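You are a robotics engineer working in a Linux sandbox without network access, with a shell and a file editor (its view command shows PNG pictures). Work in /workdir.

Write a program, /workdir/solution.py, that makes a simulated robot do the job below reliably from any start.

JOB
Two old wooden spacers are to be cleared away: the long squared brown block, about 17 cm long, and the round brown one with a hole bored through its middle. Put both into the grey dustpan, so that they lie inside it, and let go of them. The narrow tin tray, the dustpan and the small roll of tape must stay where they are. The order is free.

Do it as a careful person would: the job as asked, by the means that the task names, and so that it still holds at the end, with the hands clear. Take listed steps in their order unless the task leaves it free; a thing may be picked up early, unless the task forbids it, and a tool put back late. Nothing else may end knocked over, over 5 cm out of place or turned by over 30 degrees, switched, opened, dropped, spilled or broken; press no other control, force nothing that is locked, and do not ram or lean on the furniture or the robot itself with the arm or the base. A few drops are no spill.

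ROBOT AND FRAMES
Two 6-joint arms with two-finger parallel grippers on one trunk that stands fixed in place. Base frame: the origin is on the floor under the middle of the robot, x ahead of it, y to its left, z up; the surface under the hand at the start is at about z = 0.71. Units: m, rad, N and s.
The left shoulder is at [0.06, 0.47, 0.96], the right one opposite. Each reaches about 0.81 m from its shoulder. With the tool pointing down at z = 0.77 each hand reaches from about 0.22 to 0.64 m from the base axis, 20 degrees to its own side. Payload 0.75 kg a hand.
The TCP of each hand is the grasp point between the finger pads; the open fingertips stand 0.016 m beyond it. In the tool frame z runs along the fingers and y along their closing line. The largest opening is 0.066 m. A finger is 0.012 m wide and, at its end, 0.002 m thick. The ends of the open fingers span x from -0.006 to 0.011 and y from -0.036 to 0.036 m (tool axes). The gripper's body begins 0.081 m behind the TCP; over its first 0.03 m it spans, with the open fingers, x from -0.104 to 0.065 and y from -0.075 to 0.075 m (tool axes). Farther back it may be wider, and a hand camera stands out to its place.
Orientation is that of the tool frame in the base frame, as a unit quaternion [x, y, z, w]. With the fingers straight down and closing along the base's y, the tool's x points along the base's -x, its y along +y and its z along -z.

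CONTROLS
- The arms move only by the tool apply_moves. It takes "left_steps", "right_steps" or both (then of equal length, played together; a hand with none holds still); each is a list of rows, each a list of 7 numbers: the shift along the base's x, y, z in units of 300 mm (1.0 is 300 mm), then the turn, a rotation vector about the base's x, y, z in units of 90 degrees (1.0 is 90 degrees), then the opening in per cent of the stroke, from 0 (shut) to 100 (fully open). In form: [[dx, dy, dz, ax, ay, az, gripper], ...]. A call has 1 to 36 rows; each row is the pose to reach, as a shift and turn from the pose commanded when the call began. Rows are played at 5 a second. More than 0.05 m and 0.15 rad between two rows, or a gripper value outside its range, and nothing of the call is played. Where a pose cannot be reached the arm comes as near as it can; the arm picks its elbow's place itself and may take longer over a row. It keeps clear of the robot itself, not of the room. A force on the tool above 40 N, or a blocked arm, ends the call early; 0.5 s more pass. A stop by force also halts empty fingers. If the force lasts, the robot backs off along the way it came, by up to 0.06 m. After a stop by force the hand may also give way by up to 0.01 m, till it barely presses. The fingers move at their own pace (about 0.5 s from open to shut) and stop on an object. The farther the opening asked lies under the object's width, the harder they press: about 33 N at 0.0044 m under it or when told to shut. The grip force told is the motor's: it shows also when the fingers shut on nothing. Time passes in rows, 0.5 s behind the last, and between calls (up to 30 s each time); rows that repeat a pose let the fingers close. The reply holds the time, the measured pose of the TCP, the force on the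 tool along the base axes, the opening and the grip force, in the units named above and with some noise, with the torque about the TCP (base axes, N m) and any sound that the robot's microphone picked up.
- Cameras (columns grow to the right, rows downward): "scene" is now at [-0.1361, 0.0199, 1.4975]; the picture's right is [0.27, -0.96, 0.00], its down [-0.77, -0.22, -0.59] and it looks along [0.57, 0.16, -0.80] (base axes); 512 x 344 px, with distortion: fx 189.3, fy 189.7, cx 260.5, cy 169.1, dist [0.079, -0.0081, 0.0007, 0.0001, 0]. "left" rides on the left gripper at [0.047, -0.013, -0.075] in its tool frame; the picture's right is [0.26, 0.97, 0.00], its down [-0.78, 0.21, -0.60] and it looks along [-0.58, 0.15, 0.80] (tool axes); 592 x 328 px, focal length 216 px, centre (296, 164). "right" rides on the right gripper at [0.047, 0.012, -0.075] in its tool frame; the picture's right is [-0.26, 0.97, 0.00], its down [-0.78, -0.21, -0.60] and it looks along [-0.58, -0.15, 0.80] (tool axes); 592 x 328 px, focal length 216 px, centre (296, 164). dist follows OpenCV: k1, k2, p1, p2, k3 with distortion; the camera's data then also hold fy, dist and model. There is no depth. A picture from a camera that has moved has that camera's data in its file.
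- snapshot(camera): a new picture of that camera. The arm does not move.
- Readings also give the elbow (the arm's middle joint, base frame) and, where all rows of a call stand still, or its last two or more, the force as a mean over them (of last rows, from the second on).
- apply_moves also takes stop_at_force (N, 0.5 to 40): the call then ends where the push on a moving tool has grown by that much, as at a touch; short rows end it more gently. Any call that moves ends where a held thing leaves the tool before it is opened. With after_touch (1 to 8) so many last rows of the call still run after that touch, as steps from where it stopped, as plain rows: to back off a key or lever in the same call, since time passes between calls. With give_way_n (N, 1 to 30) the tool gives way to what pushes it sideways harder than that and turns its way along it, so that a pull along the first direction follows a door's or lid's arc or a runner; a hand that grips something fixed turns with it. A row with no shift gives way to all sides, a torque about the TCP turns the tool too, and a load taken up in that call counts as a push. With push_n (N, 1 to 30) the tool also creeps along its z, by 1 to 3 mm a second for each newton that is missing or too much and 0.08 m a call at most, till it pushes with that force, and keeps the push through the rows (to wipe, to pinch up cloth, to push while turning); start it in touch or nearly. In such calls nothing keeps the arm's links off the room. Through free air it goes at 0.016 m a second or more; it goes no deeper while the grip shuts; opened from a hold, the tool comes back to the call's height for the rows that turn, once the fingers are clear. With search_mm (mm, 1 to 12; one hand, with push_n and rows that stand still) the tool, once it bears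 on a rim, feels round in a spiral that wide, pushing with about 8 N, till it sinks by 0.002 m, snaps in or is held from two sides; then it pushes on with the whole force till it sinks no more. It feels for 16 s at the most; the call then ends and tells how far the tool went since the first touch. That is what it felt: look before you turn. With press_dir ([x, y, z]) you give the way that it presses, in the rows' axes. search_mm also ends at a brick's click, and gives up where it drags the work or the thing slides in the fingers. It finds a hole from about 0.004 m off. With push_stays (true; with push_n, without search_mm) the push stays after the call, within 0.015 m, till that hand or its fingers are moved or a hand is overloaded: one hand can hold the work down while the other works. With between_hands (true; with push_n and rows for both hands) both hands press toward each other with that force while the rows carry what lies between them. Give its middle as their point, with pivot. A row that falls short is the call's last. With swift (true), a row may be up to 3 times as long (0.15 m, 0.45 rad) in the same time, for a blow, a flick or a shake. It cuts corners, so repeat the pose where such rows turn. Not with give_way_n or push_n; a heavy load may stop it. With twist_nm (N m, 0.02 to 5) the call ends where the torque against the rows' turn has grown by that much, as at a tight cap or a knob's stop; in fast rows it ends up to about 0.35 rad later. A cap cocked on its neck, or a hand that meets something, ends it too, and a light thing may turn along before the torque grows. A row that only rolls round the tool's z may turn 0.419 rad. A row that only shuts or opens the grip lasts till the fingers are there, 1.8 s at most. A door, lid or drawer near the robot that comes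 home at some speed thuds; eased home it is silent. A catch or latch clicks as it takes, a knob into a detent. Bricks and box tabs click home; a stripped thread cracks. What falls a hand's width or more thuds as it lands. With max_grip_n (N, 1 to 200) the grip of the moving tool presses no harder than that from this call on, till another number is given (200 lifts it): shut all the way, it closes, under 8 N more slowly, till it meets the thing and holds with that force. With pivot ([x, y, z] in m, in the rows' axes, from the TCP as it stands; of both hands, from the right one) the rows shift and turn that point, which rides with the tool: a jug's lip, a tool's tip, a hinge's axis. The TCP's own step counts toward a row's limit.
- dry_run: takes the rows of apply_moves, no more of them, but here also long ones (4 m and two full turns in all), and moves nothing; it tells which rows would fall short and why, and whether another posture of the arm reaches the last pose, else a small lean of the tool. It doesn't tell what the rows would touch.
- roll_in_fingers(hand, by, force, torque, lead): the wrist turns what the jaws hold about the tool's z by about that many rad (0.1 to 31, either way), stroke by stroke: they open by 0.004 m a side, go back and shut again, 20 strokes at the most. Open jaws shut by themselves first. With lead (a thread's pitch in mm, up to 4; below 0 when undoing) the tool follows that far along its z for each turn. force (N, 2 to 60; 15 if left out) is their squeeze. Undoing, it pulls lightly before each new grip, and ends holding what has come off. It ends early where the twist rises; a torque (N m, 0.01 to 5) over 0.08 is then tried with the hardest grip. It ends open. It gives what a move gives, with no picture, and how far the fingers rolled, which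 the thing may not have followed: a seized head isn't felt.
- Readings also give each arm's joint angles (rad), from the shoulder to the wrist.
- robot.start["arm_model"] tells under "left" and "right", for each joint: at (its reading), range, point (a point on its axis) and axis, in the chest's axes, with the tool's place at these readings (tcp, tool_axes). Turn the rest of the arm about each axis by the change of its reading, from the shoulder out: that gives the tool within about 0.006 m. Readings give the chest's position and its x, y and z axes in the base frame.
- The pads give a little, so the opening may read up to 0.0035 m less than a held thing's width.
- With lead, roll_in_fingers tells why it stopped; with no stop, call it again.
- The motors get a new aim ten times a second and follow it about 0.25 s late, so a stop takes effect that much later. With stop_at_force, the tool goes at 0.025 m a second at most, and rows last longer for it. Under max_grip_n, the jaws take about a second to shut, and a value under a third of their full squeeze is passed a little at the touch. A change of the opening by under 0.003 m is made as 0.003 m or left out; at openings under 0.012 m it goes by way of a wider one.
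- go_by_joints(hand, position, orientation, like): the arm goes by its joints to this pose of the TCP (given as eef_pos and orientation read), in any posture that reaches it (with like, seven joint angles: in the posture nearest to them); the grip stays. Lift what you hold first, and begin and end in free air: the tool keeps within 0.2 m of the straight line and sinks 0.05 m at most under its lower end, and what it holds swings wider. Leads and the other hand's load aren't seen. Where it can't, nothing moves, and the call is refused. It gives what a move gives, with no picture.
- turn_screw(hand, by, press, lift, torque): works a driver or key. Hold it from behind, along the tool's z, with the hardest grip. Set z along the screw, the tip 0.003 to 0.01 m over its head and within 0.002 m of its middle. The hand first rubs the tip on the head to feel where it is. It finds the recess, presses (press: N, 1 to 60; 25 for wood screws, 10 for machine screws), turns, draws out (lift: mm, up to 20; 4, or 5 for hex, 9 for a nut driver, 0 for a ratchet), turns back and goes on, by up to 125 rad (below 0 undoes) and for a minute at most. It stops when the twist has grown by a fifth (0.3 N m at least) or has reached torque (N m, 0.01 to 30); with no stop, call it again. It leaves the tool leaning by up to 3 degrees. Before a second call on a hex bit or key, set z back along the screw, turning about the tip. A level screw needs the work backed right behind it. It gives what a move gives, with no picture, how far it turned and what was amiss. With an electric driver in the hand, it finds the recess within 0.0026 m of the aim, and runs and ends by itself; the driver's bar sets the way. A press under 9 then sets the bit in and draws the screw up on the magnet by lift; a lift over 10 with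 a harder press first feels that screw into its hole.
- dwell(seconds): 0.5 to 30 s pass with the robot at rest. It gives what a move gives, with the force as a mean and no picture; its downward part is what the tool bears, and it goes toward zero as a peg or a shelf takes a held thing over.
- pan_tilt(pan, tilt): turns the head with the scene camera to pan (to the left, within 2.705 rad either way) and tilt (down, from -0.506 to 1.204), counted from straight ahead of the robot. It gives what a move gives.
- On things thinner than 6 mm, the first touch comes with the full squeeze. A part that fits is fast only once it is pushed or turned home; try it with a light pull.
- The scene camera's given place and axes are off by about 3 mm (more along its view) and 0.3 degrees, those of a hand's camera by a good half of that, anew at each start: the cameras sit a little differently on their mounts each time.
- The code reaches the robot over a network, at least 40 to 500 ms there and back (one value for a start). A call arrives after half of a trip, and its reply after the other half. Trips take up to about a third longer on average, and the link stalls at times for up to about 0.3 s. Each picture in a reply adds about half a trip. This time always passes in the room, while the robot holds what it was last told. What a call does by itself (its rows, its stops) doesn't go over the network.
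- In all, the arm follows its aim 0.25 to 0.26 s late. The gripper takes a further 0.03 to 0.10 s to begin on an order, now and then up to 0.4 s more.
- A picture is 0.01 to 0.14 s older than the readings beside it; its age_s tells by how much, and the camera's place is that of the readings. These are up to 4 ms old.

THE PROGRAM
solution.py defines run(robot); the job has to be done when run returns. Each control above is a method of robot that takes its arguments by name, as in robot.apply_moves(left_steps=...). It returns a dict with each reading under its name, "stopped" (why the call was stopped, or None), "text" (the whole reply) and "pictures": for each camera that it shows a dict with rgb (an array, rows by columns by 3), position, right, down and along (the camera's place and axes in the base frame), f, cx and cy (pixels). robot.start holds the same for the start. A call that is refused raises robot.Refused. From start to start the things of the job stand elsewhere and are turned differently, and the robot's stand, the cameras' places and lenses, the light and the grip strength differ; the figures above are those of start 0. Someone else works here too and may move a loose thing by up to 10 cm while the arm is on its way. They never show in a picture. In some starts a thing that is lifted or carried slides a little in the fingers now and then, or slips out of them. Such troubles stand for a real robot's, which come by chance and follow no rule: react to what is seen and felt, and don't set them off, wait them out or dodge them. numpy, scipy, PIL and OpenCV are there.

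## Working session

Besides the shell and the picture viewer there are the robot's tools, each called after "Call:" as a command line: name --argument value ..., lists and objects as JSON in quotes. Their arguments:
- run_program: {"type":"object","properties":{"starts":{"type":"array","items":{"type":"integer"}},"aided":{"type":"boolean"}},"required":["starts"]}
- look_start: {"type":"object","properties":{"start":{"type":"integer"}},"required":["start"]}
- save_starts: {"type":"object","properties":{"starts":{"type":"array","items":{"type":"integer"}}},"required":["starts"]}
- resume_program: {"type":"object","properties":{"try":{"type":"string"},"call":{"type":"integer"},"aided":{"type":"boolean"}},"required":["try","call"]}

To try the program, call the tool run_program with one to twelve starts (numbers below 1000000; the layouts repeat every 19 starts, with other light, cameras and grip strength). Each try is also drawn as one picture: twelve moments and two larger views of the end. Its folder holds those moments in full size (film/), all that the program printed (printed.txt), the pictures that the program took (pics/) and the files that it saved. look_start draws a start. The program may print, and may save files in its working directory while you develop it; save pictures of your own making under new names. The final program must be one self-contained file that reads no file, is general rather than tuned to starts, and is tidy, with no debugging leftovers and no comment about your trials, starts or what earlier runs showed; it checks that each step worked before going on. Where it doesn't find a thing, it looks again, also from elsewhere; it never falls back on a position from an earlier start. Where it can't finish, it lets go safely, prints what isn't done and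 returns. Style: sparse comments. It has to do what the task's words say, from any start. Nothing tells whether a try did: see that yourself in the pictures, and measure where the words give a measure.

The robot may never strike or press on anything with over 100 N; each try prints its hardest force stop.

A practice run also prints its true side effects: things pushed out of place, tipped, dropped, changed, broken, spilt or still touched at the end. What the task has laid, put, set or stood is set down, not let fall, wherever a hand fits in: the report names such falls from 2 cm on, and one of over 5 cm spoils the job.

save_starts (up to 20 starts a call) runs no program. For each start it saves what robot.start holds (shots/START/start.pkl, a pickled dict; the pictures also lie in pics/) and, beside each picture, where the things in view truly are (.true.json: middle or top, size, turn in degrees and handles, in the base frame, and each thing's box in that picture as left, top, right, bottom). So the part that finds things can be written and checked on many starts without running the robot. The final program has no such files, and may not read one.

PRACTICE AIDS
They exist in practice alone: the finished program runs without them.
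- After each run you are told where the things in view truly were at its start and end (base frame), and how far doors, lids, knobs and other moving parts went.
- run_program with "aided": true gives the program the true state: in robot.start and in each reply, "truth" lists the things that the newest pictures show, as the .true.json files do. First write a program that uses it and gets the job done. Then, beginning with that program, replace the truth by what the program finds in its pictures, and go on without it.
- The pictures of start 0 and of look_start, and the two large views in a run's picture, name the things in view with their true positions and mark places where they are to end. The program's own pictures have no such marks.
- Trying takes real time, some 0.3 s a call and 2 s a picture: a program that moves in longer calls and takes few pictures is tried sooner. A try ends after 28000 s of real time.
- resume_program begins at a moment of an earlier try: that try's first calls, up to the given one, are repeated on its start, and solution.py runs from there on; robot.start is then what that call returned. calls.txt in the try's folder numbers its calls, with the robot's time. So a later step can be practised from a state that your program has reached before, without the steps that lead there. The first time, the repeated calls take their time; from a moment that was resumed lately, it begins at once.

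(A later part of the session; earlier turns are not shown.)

Call:
run_program --starts '[0,1,2,7,8,14]' --aided true

```text
start 0: the program ran to its end; ended at 223 s after 102 calls; force stops 0; side effects: none; picture: runs/012_start0/film.png
truly, at the start (base frame, m): wood offcut middle [0.45, -0.302, 0.739], turned -90.0 degrees; dustpan middle [0.585, -0.063, 0.742], turned -170.0 degrees; bored wood wheel middle [0.295, 0.241, 0.74], turned 74.0 degrees; tin spares tray middle [0.45, -0.302, 0.73], turned 0.0 degrees
truly, at the end (base frame, m): wood offcut middle [0.546, -0.145, 0.74], turned -80.0 degrees; dustpan middle [0.585, -0.063, 0.742], turned -170.0 degrees; bored wood wheel middle [0.519, -0.048, 0.744], turned -166.0 degrees; tin spares tray middle [0.45, -0.302, 0.73], turned 0.0 degrees
Both lie in the dustpan.
calls 102 cpu 11 t [222.2]

start 1: the program ran to its end; ended at 199 s after 100 calls; force stops 0; side effects: none; picture: runs/012_start1/film.png
truly, at the start (base frame, m): wood offcut middle [0.45, -0.418, 0.739], turned -90.0 degrees; dustpan middle [0.515, -0.127, 0.742], turned -174.0 degrees; bored wood wheel middle [0.331, 0.104, 0.74], turned 78.0 degrees; tin spares tray middle [0.45, -0.418, 0.73], turned 0.0 degrees; insulating tape roll middle [0.65, -0.498, 0.718], turned -90.0 degrees
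truly, at the end (base frame, m): wood offcut middle [0.47, -0.206, 0.74], turned -83.0 degrees; dustpan middle [0.515, -0.127, 0.742], turned -174.0 degrees; bored wood wheel middle [0.458, -0.103, 0.744], turned 112.0 degrees; tin spares tray middle [0.45, -0.418, 0.73], turned 0.0 degrees
the wheel has slipped out
the wheel is not where it was seen
Both lie in the dustpan.
calls 100 cpu 13 t [198.6]

start 2: the program ran to its end; ended at 146 s after 71 calls; force stops 0; side effects: none; picture: runs/012_start2/film.png
truly, at the start (base frame, m): wood offcut middle [0.45, -0.362, 0.739], turned -90.0 degrees; dustpan middle [0.519, -0.059, 0.742], turned 151.0 degrees; bored wood wheel middle [0.304, 0.239, 0.74], turned -157.0 degrees; tin spares tray middle [0.45, -0.362, 0.73], turned 0.0 degrees
truly, at the end (base frame, m): wood offcut middle [0.444, -0.094, 0.74], turned -118.0 degrees; dustpan middle [0.519, -0.059, 0.742], turned 151.0 degrees; bored wood wheel middle [0.488, 0.007, 0.744], turned 33.0 degrees; tin spares tray middle [0.45, -0.362, 0.73], turned 0.0 degrees
Both lie in the dustpan.
calls 71 cpu 8 t [145.1]

start 7: the program ran to its end; ended at 260 s after 120 calls; force stops 0; side effects: none; picture: runs/012_start7/film.png
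truly, at the start (base frame, m): wood offcut middle [0.45, -0.366, 0.739], turned -90.0 degrees; dustpan middle [0.506, -0.008, 0.742], turned 4.0 degrees; bored wood wheel middle [0.334, 0.313, 0.74], turned 35.0 degrees; tin spares tray middle [0.45, -0.366, 0.73], turned 0.0 degrees
truly, at the end (base frame, m): wood offcut middle [0.561, -0.079, 0.74], turned 98.0 degrees; dustpan middle [0.505, -0.008, 0.742], turned 4.0 degrees; bored wood wheel middle [0.549, 0.029, 0.744], turned 102.0 degrees; tin spares tray middle [0.45, -0.366, 0.73], turned 0.0 degrees
the wheel is not where it was seen
Both lie in the dustpan.
calls 120 cpu 17 t [259.6]

start 8: the program ran to its end; ended at 151 s after 78 calls; force stops 0; side effects: none; picture: runs/012_start8/film.png
truly, at the start (base frame, m): wood offcut middle [0.396, -0.37, 0.739], turned -90.0 degrees; dustpan middle [0.466, -0.022, 0.742], turned 71.0 degrees; bored wood wheel middle [0.408, 0.312, 0.74], turned 177.0 degrees; tin spares tray middle [0.396, -0.37, 0.73], turned 0.0 degrees
truly, at the end (base frame, m): wood offcut middle [0.425, 0.055, 0.741], turned 153.0 degrees; dustpan middle [0.466, -0.022, 0.742], turned 71.0 degrees; bored wood wheel middle [0.511, 0.015, 0.744], turned -93.0 degrees; tin spares tray middle [0.396, -0.37, 0.73], turned 0.0 degrees
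Both lie in the dustpan.
calls 78 cpu 11 t [151.1]

start 14: the program ran to its end; ended at 150 s after 71 calls; force stops 0; side effects: none; picture: runs/012_start14/film.png
truly, at the start (base frame, m): wood offcut middle [0.5, -0.262, 0.739], turned -90.0 degrees; dustpan middle [0.529, 0.001, 0.742], turned -94.0 degrees; bored wood wheel middle [0.513, 0.283, 0.74], turned -171.0 degrees; tin spares tray middle [0.5, -0.262, 0.73], turned 0.0 degrees
truly, at the end (base frame, m): wood offcut middle [0.588, -0.049, 0.74], turned -11.0 degrees; dustpan middle [0.53, 0.002, 0.742], turned -94.0 degrees; bored wood wheel middle [0.486, -0.026, 0.744], turned 139.0 degrees
Both lie in the dustpan.
calls 71 cpu 10 t [149.2]
```

```bash
cd /workdir && python3 replay.py 12.14 -v | cut -c1-190; python3 replay.py 12.7 | cut -c1-170
```

```text
#1 l park/travel at 249,520,1009 cmd -28,436,-61 got -29,436,-52 F 4,0,5 M 0.1 op 66.0 r 0.317 | 264,-237,-269 y-171 t0 
#2 r park/travel at 250,-520,1007 cmd -64,-356,-64 got -64,-356,-57 F 7,0,7 M -0.3 op 66.0 r 0.316 | 250,258,-268 y-90 t0 
   #4 scene block 496,-261,737 0 q0.75 w0.035
   #4 scene wheel 502,276,742 -3 q0.98 w0.043
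   #4 scene pan 521,1 -94 q0.97 s1.00
   PLAN block r c=9.2 tilt 20 off [-0.021  0.   ] lean 12 reach 0.406>0.583 bend 0.4>0.9 roll 1.0>-0.9 at [0.048 0.074]
#5 r grasp/travel at 425,-265,867 cmd 180,260,-136 got 175,254,-140 F -10,-9,2 M 2.0 op 52.0 r 0.375 | 75,3,-128 y-90 t0 
#6 r grasp/nudge at 443,-258,833 cmd 19,5,-33 got 18,8,-34 F -11,-6,3 M 2.0 op 52.0 r 0.385 | 57,-4,-94 y-90 t0 
   #7 sight block q 1.00 seen 0.91 13,-18,-9 rot -5,1,2 rel 67,-21,-105
   #7 sight block q 0.54 seen 0.89 16,-18,-2 rot 0,-2,-2 rel 70,-21,-105
#8 r grasp/nudge at 469,-270,796 cmd 27,-13,-37 got 26,-13,-37 F -12,-5,5 M 2.3 op 52.0 r 0.404 | 31,8,-57 y-90 t0 
#9 r grasp/nudge at 477,-271,775 cmd 8,0,-21 got 8,0,-22 F -11,-7,5 M 2.2 op 52.0 r 0.412 | 23,9,-36 y-90 t0 
   #10 sight block q 1.00 seen 0.74 -1,-2,5 rot 0,1,0 rel 34,-1,-42
#11 r advance/nudge at 482,-272,766 cmd 6,-1,-9 got 6,-1,-9 F -12,-6,6 M 2.3 op 52.0 r 0.418 | 18,10,-26 y-90 t0 
#12 r advance/nudge at 486,-273,755 cmd 4,0,-10 got 3,-2,-11 F -12,-7,6 M 2.2 op 52.0 r 0.422 | 15,11,-16 y-90 t0 
#13 r advance/nudge at 489,-272,746 cmd 4,1,-10 got 4,2,-9 F -12,-6,6 M 2.2 op 52.0 r 0.425 | 11,10,-7 y-90 t0 
#14 r grasp/set_jaws at 490,-271,745 cmd 0,0,0 got 1,0,0 F -8,-4,6 M 2.1 op 34.4 r 0.425 | 11,10,-6 y-90 t0 
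#15 r rise/nudge at 490,-272,832 cmd 3,2,107 got 0,0,86 F -3,0,-12 M -4.9 op 34.4 r 0.430 | 12,9,-6 y-90 t0 
   #16 sight block q 1.00 seen 0.32 -1,0,-1 rot 0,0,0 rel -16,0,18
#17 r hover/travel at 591,-92,854 cmd 94,180,11 got 101,180,22 F -26,-17,-1 M 1.8 op 34.4 r 0.585 | 3,20,-3 y-13 t11 
   #18 sight block q 0.97 seen 0.34 -1,0,1 rot 0,0,0 rel -17,0,19
#19 r place/nudge at 586,-91,826 cmd -4,1,-17 got -6,1,-28 F 21,13,-1 M -1.8 op 34.4 r 0.574 | 3,20,-3 y-12 t13 
   #20 scene pan 522,1 -94 q0.96 s0.76
   #20 aim 2,-5,0
#21 r settle/nudge at 582,-88,824 cmd -4,3,-3 got -4,3,-2 F -3,-3,-4 M -2.2 op 34.4 r 0.574 | 3,20,-3 y-13 t13 
#22 r advance/nudge at 582,-87,816 cmd -2,0,-22 got 0,1,-8 F -4,-3,3 M 1.8 op 34.4 r 0.574 | 3,20,-3 y-13 t13 
#23 r advance/nudge at 581,-88,801 cmd 0,0,-14 got -1,0,-15 F -10,-8,3 M 1.8 op 34.4 r 0.574 | 3,20,-3 y-12 t12 
#24 r advance/nudge at 583,-86,789 cmd 2,1,-13 got 2,2,-12 F -2,-2,2 M 1.2 op 34.4 r 0.573 | 3,20,-3 y-12 t13 
#25 r advance/nudge at 582,-70,777 cmd 0,17,-8 got -1,16,-13 F -29,-21,2 M 1.5 op 34.4 r 0.583 | 2,20,-4 y-12 t13 
#26 r advance/nudge at 582,-69,772 cmd 2,1,-4 got 1,2,-5 F -28,-20,2 M 1.0 op 34.4 r 0.585 | 3,20,-3 y-12 t12 
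#27 r place/lower at 583,-68,749 cmd 0,0,0 got 0,1,-23 F -24,-17,9 M 4.7 op 34.4 r 0.585 | 2,20,-3 y-13 t12 
#28 r place/lower at 584,-67,749 cmd 0,0,0 got 1,0,0 F -26,-18,9 M 4.4 op 34.4 r 0.586 | 2,20,-3 y-13 t13 
#29 r let_go/set_jaws at 583,-67,747 cmd 0,0,0 got 0,0,-2 F -12,-8,5 M 2.7 op 52.4 r 0.586 | 6,18,-7 y-11 t2 
#30 r rise/nudge at 572,-82,796 cmd -9,-14,73 got -11,-15,49 F 24,18,-7 M -4.4 op 52.4 r 0.565 | 17,33,-56 y-11 t2 
#31 r rise/nudge at 573,-81,855 cmd 0,0,64 got 1,1,59 F -4,-3,-8 M -4.4 op 52.4 r 0.574 | 16,32,-115 y-11 t2 
#32 r let_go/set_jaws at 573,-80,856 cmd 0,0,0 got 0,0,1 F -2,-1,-7 M -3.9 op 52.4 r 0.574 | 16,31,-116 y-11 t2 
#33 r park/travel at 257,-517,1033 cmd -323,-440,144 got -316,-437,177 F 8,0,-2 M -2.4 op 52.4 r 0.337 | 332,468,-293 y-11 t2 
   #35 scene block 585,-48,737 82 q0.87 w0.035
   #35 scene wheel 502,276,742 -3 q0.99 w0.043
   #35 scene pan 522,2 -93 q0.96 s0.67
   PLAN wheel l c=4.9 tilt 24 off [ 0.005 -0.04 ] lean 8 reach 0.423>0.547 bend 0.7>0.5 roll 1.8>0.3 at [ 0.037 -0.036]
#36 l grasp/travel at 463,330,877 cmd 217,-194,-128 got 215,-191,-132 F -12,2,3 M 2.3 op 66.0 r 0.426 | 50,-47,-137 y-171 t0 
#37 l grasp/nudge at 467,310,848 cmd 1,-19,-32 got 4,-20,-29 F 2,0,6 M 2.3 op 66.0 r 0.425 | 46,-27,-108 y-171 t0 
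   #38 sight wheel q 0.96 seen 0.74 18,3,0 rot 0,-2,0 rel 54,-30,-107
#39 l grasp/nudge at 474,303,811 cmd 11,-8,-33 got 7,-7,-37 F -11,4,5 M 2.5 op 66.0 r 0.424 | 39,-20,-71 y-171 t0 
#40 l grasp/nudge at 478,293,796 cmd 4,-10,-16 got 5,-10,-15 F -7,4,5 M 2.1 op 66.0 r 0.424 | 35,-10,-56 y-171 t0 
   #41 sight wheel q 0.92 seen 0.62 -1,2,0 rot 0,0,0 rel 38,-10,-57
#42 l settle/nudge at 478,294,796 cmd -1,2,0 got 0,0,0 F -2,0,3 M 1.3 op 66.0 r 0.425 | 35,-11,-56 y-171 t0 
#43 l settle/nudge at 477,294,794 cmd -1,2,1 got -2,1,-1 F 6,-2,2 M 0.7 op 66.0 r 0.423 | 36,-11,-54 y-171 t0 
#44 l advance/nudge at 476,293,786 cmd -1,-4,-12 got -1,-1,-8 F -4,2,5 M 2.1 op 66.0 r 0.424 | 37,-10,-46 y-171 t0 
#45 l advance/nudge at 474,288,776 cmd 0,-5,-9 got -3,-5,-10 F -12,3,7 M 2.8 op 66.0 r 0.424 | 39,-5,-36 y-171 t0 
#46 l advance/nudge at 476,284,768 cmd 2,-4,-8 got 2,-4,-8 F -11,4,6 M 2.2 op 66.0 r 0.425 | 37,-1,-28 y-171 t0 
#47 l advance/nudge at 476,280,760 cmd 0,-4,-9 got -1,-5,-9 F -11,4,7 M 2.7 op 66.0 r 0.426 | 38,3,-20 y-171 t0 
#48 l grasp/set_jaws at 477,279,759 cmd 0,0,0 got 2,0,0 F 0,2,5 M 2.2 op 46.0 r 0.426 | 36,1,-19 y-172 t0 
#49 l rise/nudge at 474,279,839 cmd 3,-1,106 got -4,0,80 F 2,-1,-14 M -6.3 op 44.0 r 0.430 | 37,-5,-25 y-178 t15 
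#50 l rise/nudge at 477,278,850 cmd 4,0,11 got 4,-2,10 F 1,-1,-14 M -6.2 op 44.0 r 0.434 | 38,-6,-25 y-178 t15 
   #51 sight wheel q 0.73 seen 0.41 -8,0,8 rot 2,-15,0 rel 5,40,24
#52 l rise/nudge at 478,278,868 cmd 0,0,18 got 1,0,18 F 2,-1,-15 M -6.6 op 44.0 r 0.438 | 38,-5,-26 y-178 t15 
#53 l hover/travel at 452,-33,875 cmd -32,-314,-6 got -26,-311,7 F -18,24,-5 M 0.1 op 43.8 r 0.572 | 48,13,-20 y-167 t13 
   #54 sight wheel q 0.96 seen 0.42 -2,0,1 rot 0,-3,0 rel 3,40,25
#55 l hover/travel at 452,-10,861 cmd 1,25,-15 got 0,23,-13 F 3,-5,1 M 0.2 op 43.8 r 0.574 | 41,-14,-20 y153 t9 
   #56 sight wheel q 1.00 seen 0.43 0,1,0 rot 0,0,0 rel 4,41,26
#57 l place/nudge at 450,-2,837 cmd -2,8,-24 got -1,8,-24 F 4,-5,0 M -0.2 op 43.8 r 0.568 | 37,-20,-19 y142 t9 
   #58 scene pan 522,2 -93 q0.99 s0.57
   #58 aim same
#59 l advance/nudge at 452,0,826 cmd 0,0,-13 got 1,2,-12 F 3,-4,1 M 0.2 op 43.8 r 0.567 | 37,-19,-19 y143 t9 
#60 l advance/nudge at 451,-1,817 cmd -1,-1,-11 got 0,-1,-9 F 3,-2,2 M 0.7 op 43.8 r 0.565 | 37,-19,-19 y143 t9 
#61 l advance/nudge at 449,-2,805 cmd -1,-1,-11 got -2,-2,-11 F 1,0,1 M 0.6 op 43.8 r 0.565 | 37,-20,-19 y142 t9 
#62 l advance/nudge at 449,-2,790 cmd 1,1,-16 got 0,0,-15 F 1,-1,2 M 1.3 op 43.6 r 0.564 | 37,-20,-19 y142 t9 
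#63 l place/lower at 450,-3,772 cmd 0,0,0 got 1,-1,-18 F -2,3,9 M 4.9 op 43.8 r 0.563 | 37,-20,-19 y143 t10 
#64 l place/lower at 450,-3,772 cmd 0,0,0 got 0,0,0 F -4,6,6 M 3.2 op 43.8 r 0.563 | 37,-20,-19 y143 t10 
#65 l let_go/set_jaws at 451,-3,770 cmd 0,0,0 got 1,0,-2 F 5,-4,3 M 1.9 op 65.8 r 0.562 | 35,-23,-26 y139 t0 
#66 l rise/nudge at 446,9,816 cmd -2,11,68 got -5,12,46 F 17,-19,-7 M -4.9 op 65.8 r 0.552 | 40,-35,-72 y139 t0 
#67 l rise/nudge at 445,10,856 cmd 0,0,44 got -1,1,40 F 0,-2,-9 M -4.9 op 65.8 r 0.559 | 41,-36,-112 y139 t0 
#68 l let_go/set_jaws at 445,10,857 cmd 0,0,0 got 0,0,1 F 2,-2,-8 M -4.3 op 65.8 r 0.559 | 41,-36,-113 y139 t0 
#69 l park/travel at 256,515,1028 cmd -195,510,143 got -189,505,171 F 4,0,-6 M -2.3 op 65.8 r 0.335 | 230,-541,-284 y139 t0 
   #71 scene block 584,-48,737 83 q0.69 w0.035
   #71 scene wheel 480,-27,742 -4 q0.73 w0.043
   #71 scene pan 522,2 -93 q0.98 s0.54
Both lie in the dustpan.
   #4 scene block 455,-366,737 -1 q0.96 w0.035
   #4 scene wheel 339,311,742 0 q1.00 w0.043
   #4 scene pan 513,-9 3 q0.79 s1.00
   PLAN block r c=7.2 tilt -30 off [-0.008  0.   ] lean 8 reach 0.498>0.537 bend 1.4>0.5 roll 0.2>-2.0 at [ 0.048 -0.074]
   #7 sight block q 1.00 seen 0.77 -4,8,-5 rot 0,0,-1 rel -43,9,-94
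   #7 sight block q 0.77 seen 0.59 -1,14,2 rot 1,0,-1 rel -41,15,-95
   #10 sight block q 1.00 seen 0.79 0,-2,1 rot 0,-1,0 rel -11,-3,-43
   #20 sight block q 1.00 seen 0.22 0,0,-1 rot 0,0,0 rel -13,0,4
   #23 sight block q 1.00 seen 0.21 0,0,0 rot 0,0,0 rel -13,0,4
   #25 scene pan 512,-8 3 q0.89 s0.68
   #25 aim same
   #41 scene block 583,-73,737 9 q0.88 w0.035
   #41 scene wheel 339,311,742 0 q1.00 w0.043
   #41 scene pan 512,-9 3 q0.84 s0.81
   PLAN block r c=9.8 tilt 30 off [0.008 0.   ] lean 8 reach 0.578>0.537 bend 0.8>0.5 roll 0.8>1.1 at [ 0.048 -0.074]
   #44 sight block q 1.00 seen 0.60 -9,6,-2 rot 0,0,0 rel 28,7,-90
   #44 sight block q 0.68 seen 0.55 5,13,3 rot 1,-1,0 rel 42,15,-93
   #47 sight block q 1.00 seen 0.64 1,-2,1 rot 0,-1,0 rel 11,-1,-43
   #56 sight block q 1.00 seen 0.34 -3,0,0 rot 0,-1,0 rel 11,0,4
   #58 sight block q 1.00 seen 0.34 0,0,1 rot 0,0,0 rel 10,-1,5
   #60 scene pan 512,-8 3 q0.88 s0.69
   #60 aim same
   #74 scene block 570,-82,737 6 q0.84 w0.035
   #74 scene wheel 339,311,742 0 q1.00 w0.043
   #74 scene pan 512,-8 3 q0.92 s0.67
   PLAN wheel l c=4.9 tilt 24 off [0.005 0.04 ] lean 8 reach 0.357>0.545 bend 0.7>0.5 roll 2.2>-0.4 at [0.037 0.036]
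   #77 sight wheel q 0.98 seen 0.62 -1,-6,1 rot -1,0,0 rel -52,-22,-105
   #80 sight wheel q 0.01 seen 0.55 6,-13,3 rot 0,0,0 rel -33,-9,-52
the wheel is not where it was seen
   #86 scene block 569,-82,737 6 q0.84 w0.035
   #86 scene wheel 398,390,742 0 q0.98 w0.043
   #86 scene pan 512,-8 3 q0.93 s0.66
   PLAN wheel l c=4.9 tilt 24 off [0.005 0.04 ] lean 8 reach 0.379>0.545 bend 0.7>0.5 roll 2.1>-0.4 at [0.037 0.036]
   #89 sight wheel q 0.96 seen 0.62 0,-4,1 rot -1,0,0 rel -45,-33,-105
   #92 sight wheel q 0.95 seen 0.49 -2,2,0 rot 0,0,0 rel -43,-7,-57
   #100 sight wheel q 0.80 seen 0.20 0,1,-1 rot -1,-4,0 rel 12,-39,16
   #102 sight wheel q 0.79 seen 0.20 -1,0,1 rot 0,0,0 rel 12,-39,16
   #104 scene pan 509,-8 3 q0.94 s0.28
   #104 aim -2,1,0
   #120 scene block 570,-81,737 6 q0.81 w0.035
   #120 scene wheel 557,27,742 0 q0.91 w0.043
   #120 scene pan 509,-9 3 q0.90 s0.39
Both lie in the dustpan.
```

Call:
run_program --starts '[3,4,5,6,9,10,11,12,13,15,16,17]' --aided true

```text
start 3: the program ran to its end; ended at 497 s after 196 calls; force stops 0; side effects: none; picture: runs/013_start3/film.png
truly, at the start (base frame, m): wood offcut middle [0.45, -0.392, 0.739], turned -90.0 degrees; dustpan middle [0.479, -0.103, 0.742], turned 90.0 degrees; bored wood wheel middle [0.365, 0.296, 0.74], turned 15.0 degrees; tin spares tray middle [0.45, -0.392, 0.73], turned 0.0 degrees; insulating tape roll middle [0.65, -0.472, 0.718], turned -90.0 degrees
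truly, at the end (base frame, m): wood offcut middle [0.406, -0.079, 0.764], turned -4.0 degrees; dustpan middle [0.479, -0.103, 0.742], turned 90.0 degrees; bored wood wheel middle [0.365, 0.296, 0.74], turned 15.0 degrees; tin spares tray middle [0.45, -0.392, 0.73], turned 0.0 degrees
the block is not where it was seen
the block is not where it was seen
the block is not where it was seen
the block is not where it was seen
the block is not where it was seen
the block is not where it was seen
the block is not where it was seen
the block is not where it was seen
the block is not where it was seen
the block is not where it was seen
the block is not where it was seen
the block is not where it was seen
the block is not where it was seen
the block is not where it was seen
the block is not where it was seen
the block is not where it was seen
the block is not where it was seen
the block is not where it was seen
the block is not where it was seen
Not done: not seen in the dustpan: block, wheel.
calls 196 cpu 65 t [496.2]

start 4: the program ran to its end; ended at 153 s after 81 calls; force stops 0; side effects: none; picture: runs/013_start4/film.png
truly, at the start (base frame, m): wood offcut middle [0.45, -0.257, 0.739], turned -90.0 degrees; dustpan middle [0.418, 0.004, 0.742], turned -73.0 degrees; bored wood wheel middle [0.359, 0.373, 0.74], turned 133.0 degrees; tin spares tray middle [0.45, -0.257, 0.73], turned 0.0 degrees
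truly, at the end (base frame, m): wood offcut middle [0.353, -0.06, 0.74], turned 14.0 degrees; dustpan middle [0.418, 0.005, 0.742], turned -73.0 degrees; bored wood wheel middle [0.452, -0.029, 0.744], turned -149.0 degrees; tin spares tray middle [0.45, -0.257, 0.73], turned 0.0 degrees
the wheel is not where it was seen
Both lie in the dustpan.
calls 81 cpu 10 t [152.7]

start 5: the program ran to its end; ended at 127 s after 72 calls; force stops 0; side effects: none; picture: runs/013_start5/film.png
truly, at the start (base frame, m): wood offcut middle [0.45, -0.281, 0.739], turned -90.0 degrees; dustpan middle [0.375, 0.035, 0.742], turned 11.0 degrees; bored wood wheel middle [0.295, 0.357, 0.74], turned -124.0 degrees; tin spares tray middle [0.45, -0.281, 0.73], turned 0.0 degrees
truly, at the end (base frame, m): wood offcut middle [0.437, -0.02, 0.74], turned -72.0 degrees; dustpan middle [0.374, 0.035, 0.742], turned 11.0 degrees; bored wood wheel middle [0.41, 0.079, 0.744], turned -66.0 degrees; tin spares tray middle [0.45, -0.281, 0.73], turned 0.0 degrees
Both lie in the dustpan.
calls 72 cpu 7 t [127.1]

start 6: the program ran to its end; ended at 125 s after 71 calls; force stops 0; side effects: none; picture: runs/013_start6/film.png
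truly, at the start (base frame, m): wood offcut middle [0.5, -0.273, 0.739], turned -90.0 degrees; dustpan middle [0.561, 0.08, 0.742], turned 174.0 degrees; bored wood wheel middle [0.581, 0.349, 0.74], turned -137.0 degrees; tin spares tray middle [0.5, -0.273, 0.73], turned 0.0 degrees
truly, at the end (base frame, m): wood offcut middle [0.497, 0.01, 0.74], turned -98.0 degrees; dustpan middle [0.561, 0.08, 0.742], turned 174.0 degrees; bored wood wheel middle [0.507, 0.121, 0.744], turned -173.0 degrees
Both lie in the dustpan.
calls 71 cpu 9 t [124.9]

start 9: the program ran to its end; ended at 288 s after 132 calls; force stops 9, the hardest at 40 N; side effects: none; picture: runs/013_start9/film.png
truly, at the start (base frame, m): wood offcut middle [0.45, -0.319, 0.739], turned -90.0 degrees; dustpan middle [0.492, -0.011, 0.742], turned 52.0 degrees; bored wood wheel middle [0.34, 0.28, 0.74], turned -179.0 degrees; tin spares tray middle [0.45, -0.319, 0.73], turned 0.0 degrees
truly, at the end (base frame, m): wood offcut middle [0.567, -0.039, 0.74], turned 144.0 degrees; dustpan middle [0.479, -0.023, 0.742], turned 48.0 degrees; bored wood wheel middle [0.488, 0.043, 0.744], turned -51.0 degrees; tin spares tray middle [0.45, -0.319, 0.73], turned 0.0 degrees
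the wheel has slipped out
Both lie in the dustpan.
calls 132 cpu 15 t [287.5]

start 10: the program ran to its end; ended at 141 s after 69 calls; force stops 0; side effects: none; picture: runs/013_start10/film.png
truly, at the start (base frame, m): wood offcut middle [0.366, -0.32, 0.739], turned -90.0 degrees; dustpan middle [0.451, -0.049, 0.742], turned 95.0 degrees; bored wood wheel middle [0.369, 0.392, 0.74], turned 124.0 degrees; tin spares tray middle [0.366, -0.32, 0.73], turned 0.0 degrees
truly, at the end (base frame, m): wood offcut middle [0.381, -0.009, 0.74], turned -177.0 degrees; dustpan middle [0.452, -0.051, 0.742], turned 96.0 degrees; bored wood wheel middle [0.48, 0.013, 0.744], turned -119.0 degrees; tin spares tray middle [0.366, -0.32, 0.73], turned 0.0 degrees
Both lie in the dustpan.
calls 69 cpu 9 t [140.1]

start 11: the program ran to its end; ended at 246 s after 138 calls; force stops 0; side effects: none; picture: runs/013_start11/film.png
truly, at the start (base frame, m): wood offcut middle [0.45, -0.474, 0.739], turned -90.0 degrees; dustpan middle [0.558, -0.214, 0.742], turned 77.0 degrees; bored wood wheel middle [0.411, 0.161, 0.74], turned -69.0 degrees; tin spares tray middle [0.45, -0.474, 0.73], turned 0.0 degrees
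truly, at the end (base frame, m): wood offcut middle [0.507, -0.145, 0.74], turned -13.0 degrees; dustpan middle [0.558, -0.214, 0.742], turned 77.0 degrees; bored wood wheel middle [0.607, -0.178, 0.744], turned -143.0 degrees; tin spares tray middle [0.45, -0.473, 0.73], turned 0.0 degrees
the block has slipped out
the block has slipped out
Both lie in the dustpan.
calls 138 cpu 20 t [245.9]

start 12: the program ran to its end; ended at 172 s after 90 calls; force stops 0; side effects: none; picture: runs/013_start12/film.png
truly, at the start (base frame, m): wood offcut middle [0.383, -0.37, 0.739], turned -90.0 degrees; dustpan middle [0.391, -0.069, 0.742], turned 167.0 degrees; bored wood wheel middle [0.439, 0.242, 0.74], turned -120.0 degrees; tin spares tray middle [0.383, -0.37, 0.73], turned 0.0 degrees
truly, at the end (base frame, m): wood offcut middle [0.328, -0.128, 0.74], turned -102.0 degrees; dustpan middle [0.391, -0.069, 0.742], turned 167.0 degrees; bored wood wheel middle [0.362, -0.025, 0.744], turned 74.0 degrees; tin spares tray middle [0.383, -0.37, 0.73], turned 0.0 degrees
the block has slipped out
Both lie in the dustpan.
calls 90 cpu 11 t [172.0]

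start 13: the program ran to its end; ended at 227 s after 116 calls; force stops 0; side effects: none; picture: runs/013_start13/film.png
truly, at the start (base frame, m): wood offcut middle [0.45, -0.473, 0.739], turned -90.0 degrees; dustpan middle [0.598, -0.182, 0.742], turned -130.0 degrees; bored wood wheel middle [0.452, 0.21, 0.74], turned 20.0 degrees; tin spares tray middle [0.45, -0.473, 0.73], turned 0.0 degrees
truly, at the end (base frame, m): wood offcut middle [0.502, -0.168, 0.74], turned -37.0 degrees; dustpan middle [0.598, -0.182, 0.742], turned -130.0 degrees; bored wood wheel middle [0.584, -0.234, 0.744], turned -135.0 degrees; tin spares tray middle [0.45, -0.473, 0.73], turned 0.0 degrees
the wheel is not where it was seen
Both lie in the dustpan.
calls 116 cpu 23 t [226.5]

start 15: the program ran to its end; ended at 216 s after 116 calls; force stops 0; side effects: none; picture: runs/013_start15/film.png
truly, at the start (base frame, m): wood offcut middle [0.45, -0.41, 0.739], turned -90.0 degrees; dustpan middle [0.581, -0.098, 0.742], turned 84.0 degrees; bored wood wheel middle [0.291, 0.21, 0.74], turned -112.0 degrees; tin spares tray middle [0.45, -0.41, 0.73], turned 0.0 degrees
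truly, at the end (base frame, m): wood offcut middle [0.517, -0.04, 0.74], turned 170.0 degrees; dustpan middle [0.58, -0.098, 0.742], turned 84.0 degrees; bored wood wheel middle [0.606, -0.071, 0.744], turned -109.0 degrees; tin spares tray middle [0.45, -0.41, 0.73], turned 0.0 degrees
Both lie in the dustpan.
calls 116 cpu 14 t [215.5]

start 16: the program ran to its end; ended at 123 s after 66 calls; force stops 0; side effects: none; picture: runs/013_start16/film.png
truly, at the start (base frame, m): wood offcut middle [0.5, -0.296, 0.739], turned -90.0 degrees; dustpan middle [0.476, 0.013, 0.742], turned 58.0 degrees; bored wood wheel middle [0.417, 0.355, 0.74], turned 72.0 degrees; tin spares tray middle [0.5, -0.296, 0.73], turned 0.0 degrees
truly, at the end (base frame, m): wood offcut middle [0.447, 0.087, 0.74], turned -43.0 degrees; dustpan middle [0.474, 0.01, 0.742], turned 59.0 degrees; bored wood wheel middle [0.527, 0.029, 0.744], turned 145.0 degrees
Both lie in the dustpan.
calls 66 cpu 7 t [122.9]

start 17: the program ran to its end; ended at 160 s after 89 calls; force stops 0; side effects: none; picture: runs/013_start17/film.png
truly, at the start (base frame, m): wood offcut middle [0.388, -0.32, 0.739], turned -90.0 degrees; dustpan middle [0.484, -0.037, 0.742], turned 129.0 degrees; bored wood wheel middle [0.438, 0.28, 0.74], turned 122.0 degrees; tin spares tray middle [0.388, -0.32, 0.73], turned 0.0 degrees
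truly, at the end (base frame, m): wood offcut middle [0.392, -0.045, 0.74], turned -140.0 degrees; dustpan middle [0.484, -0.037, 0.742], turned 129.0 degrees; bored wood wheel middle [0.471, 0.024, 0.744], turned -162.0 degrees; tin spares tray middle [0.388, -0.32, 0.73], turned 0.0 degrees
the wheel has slipped out
Both lie in the dustpan.
calls 89 cpu 11 t [159.6]
```

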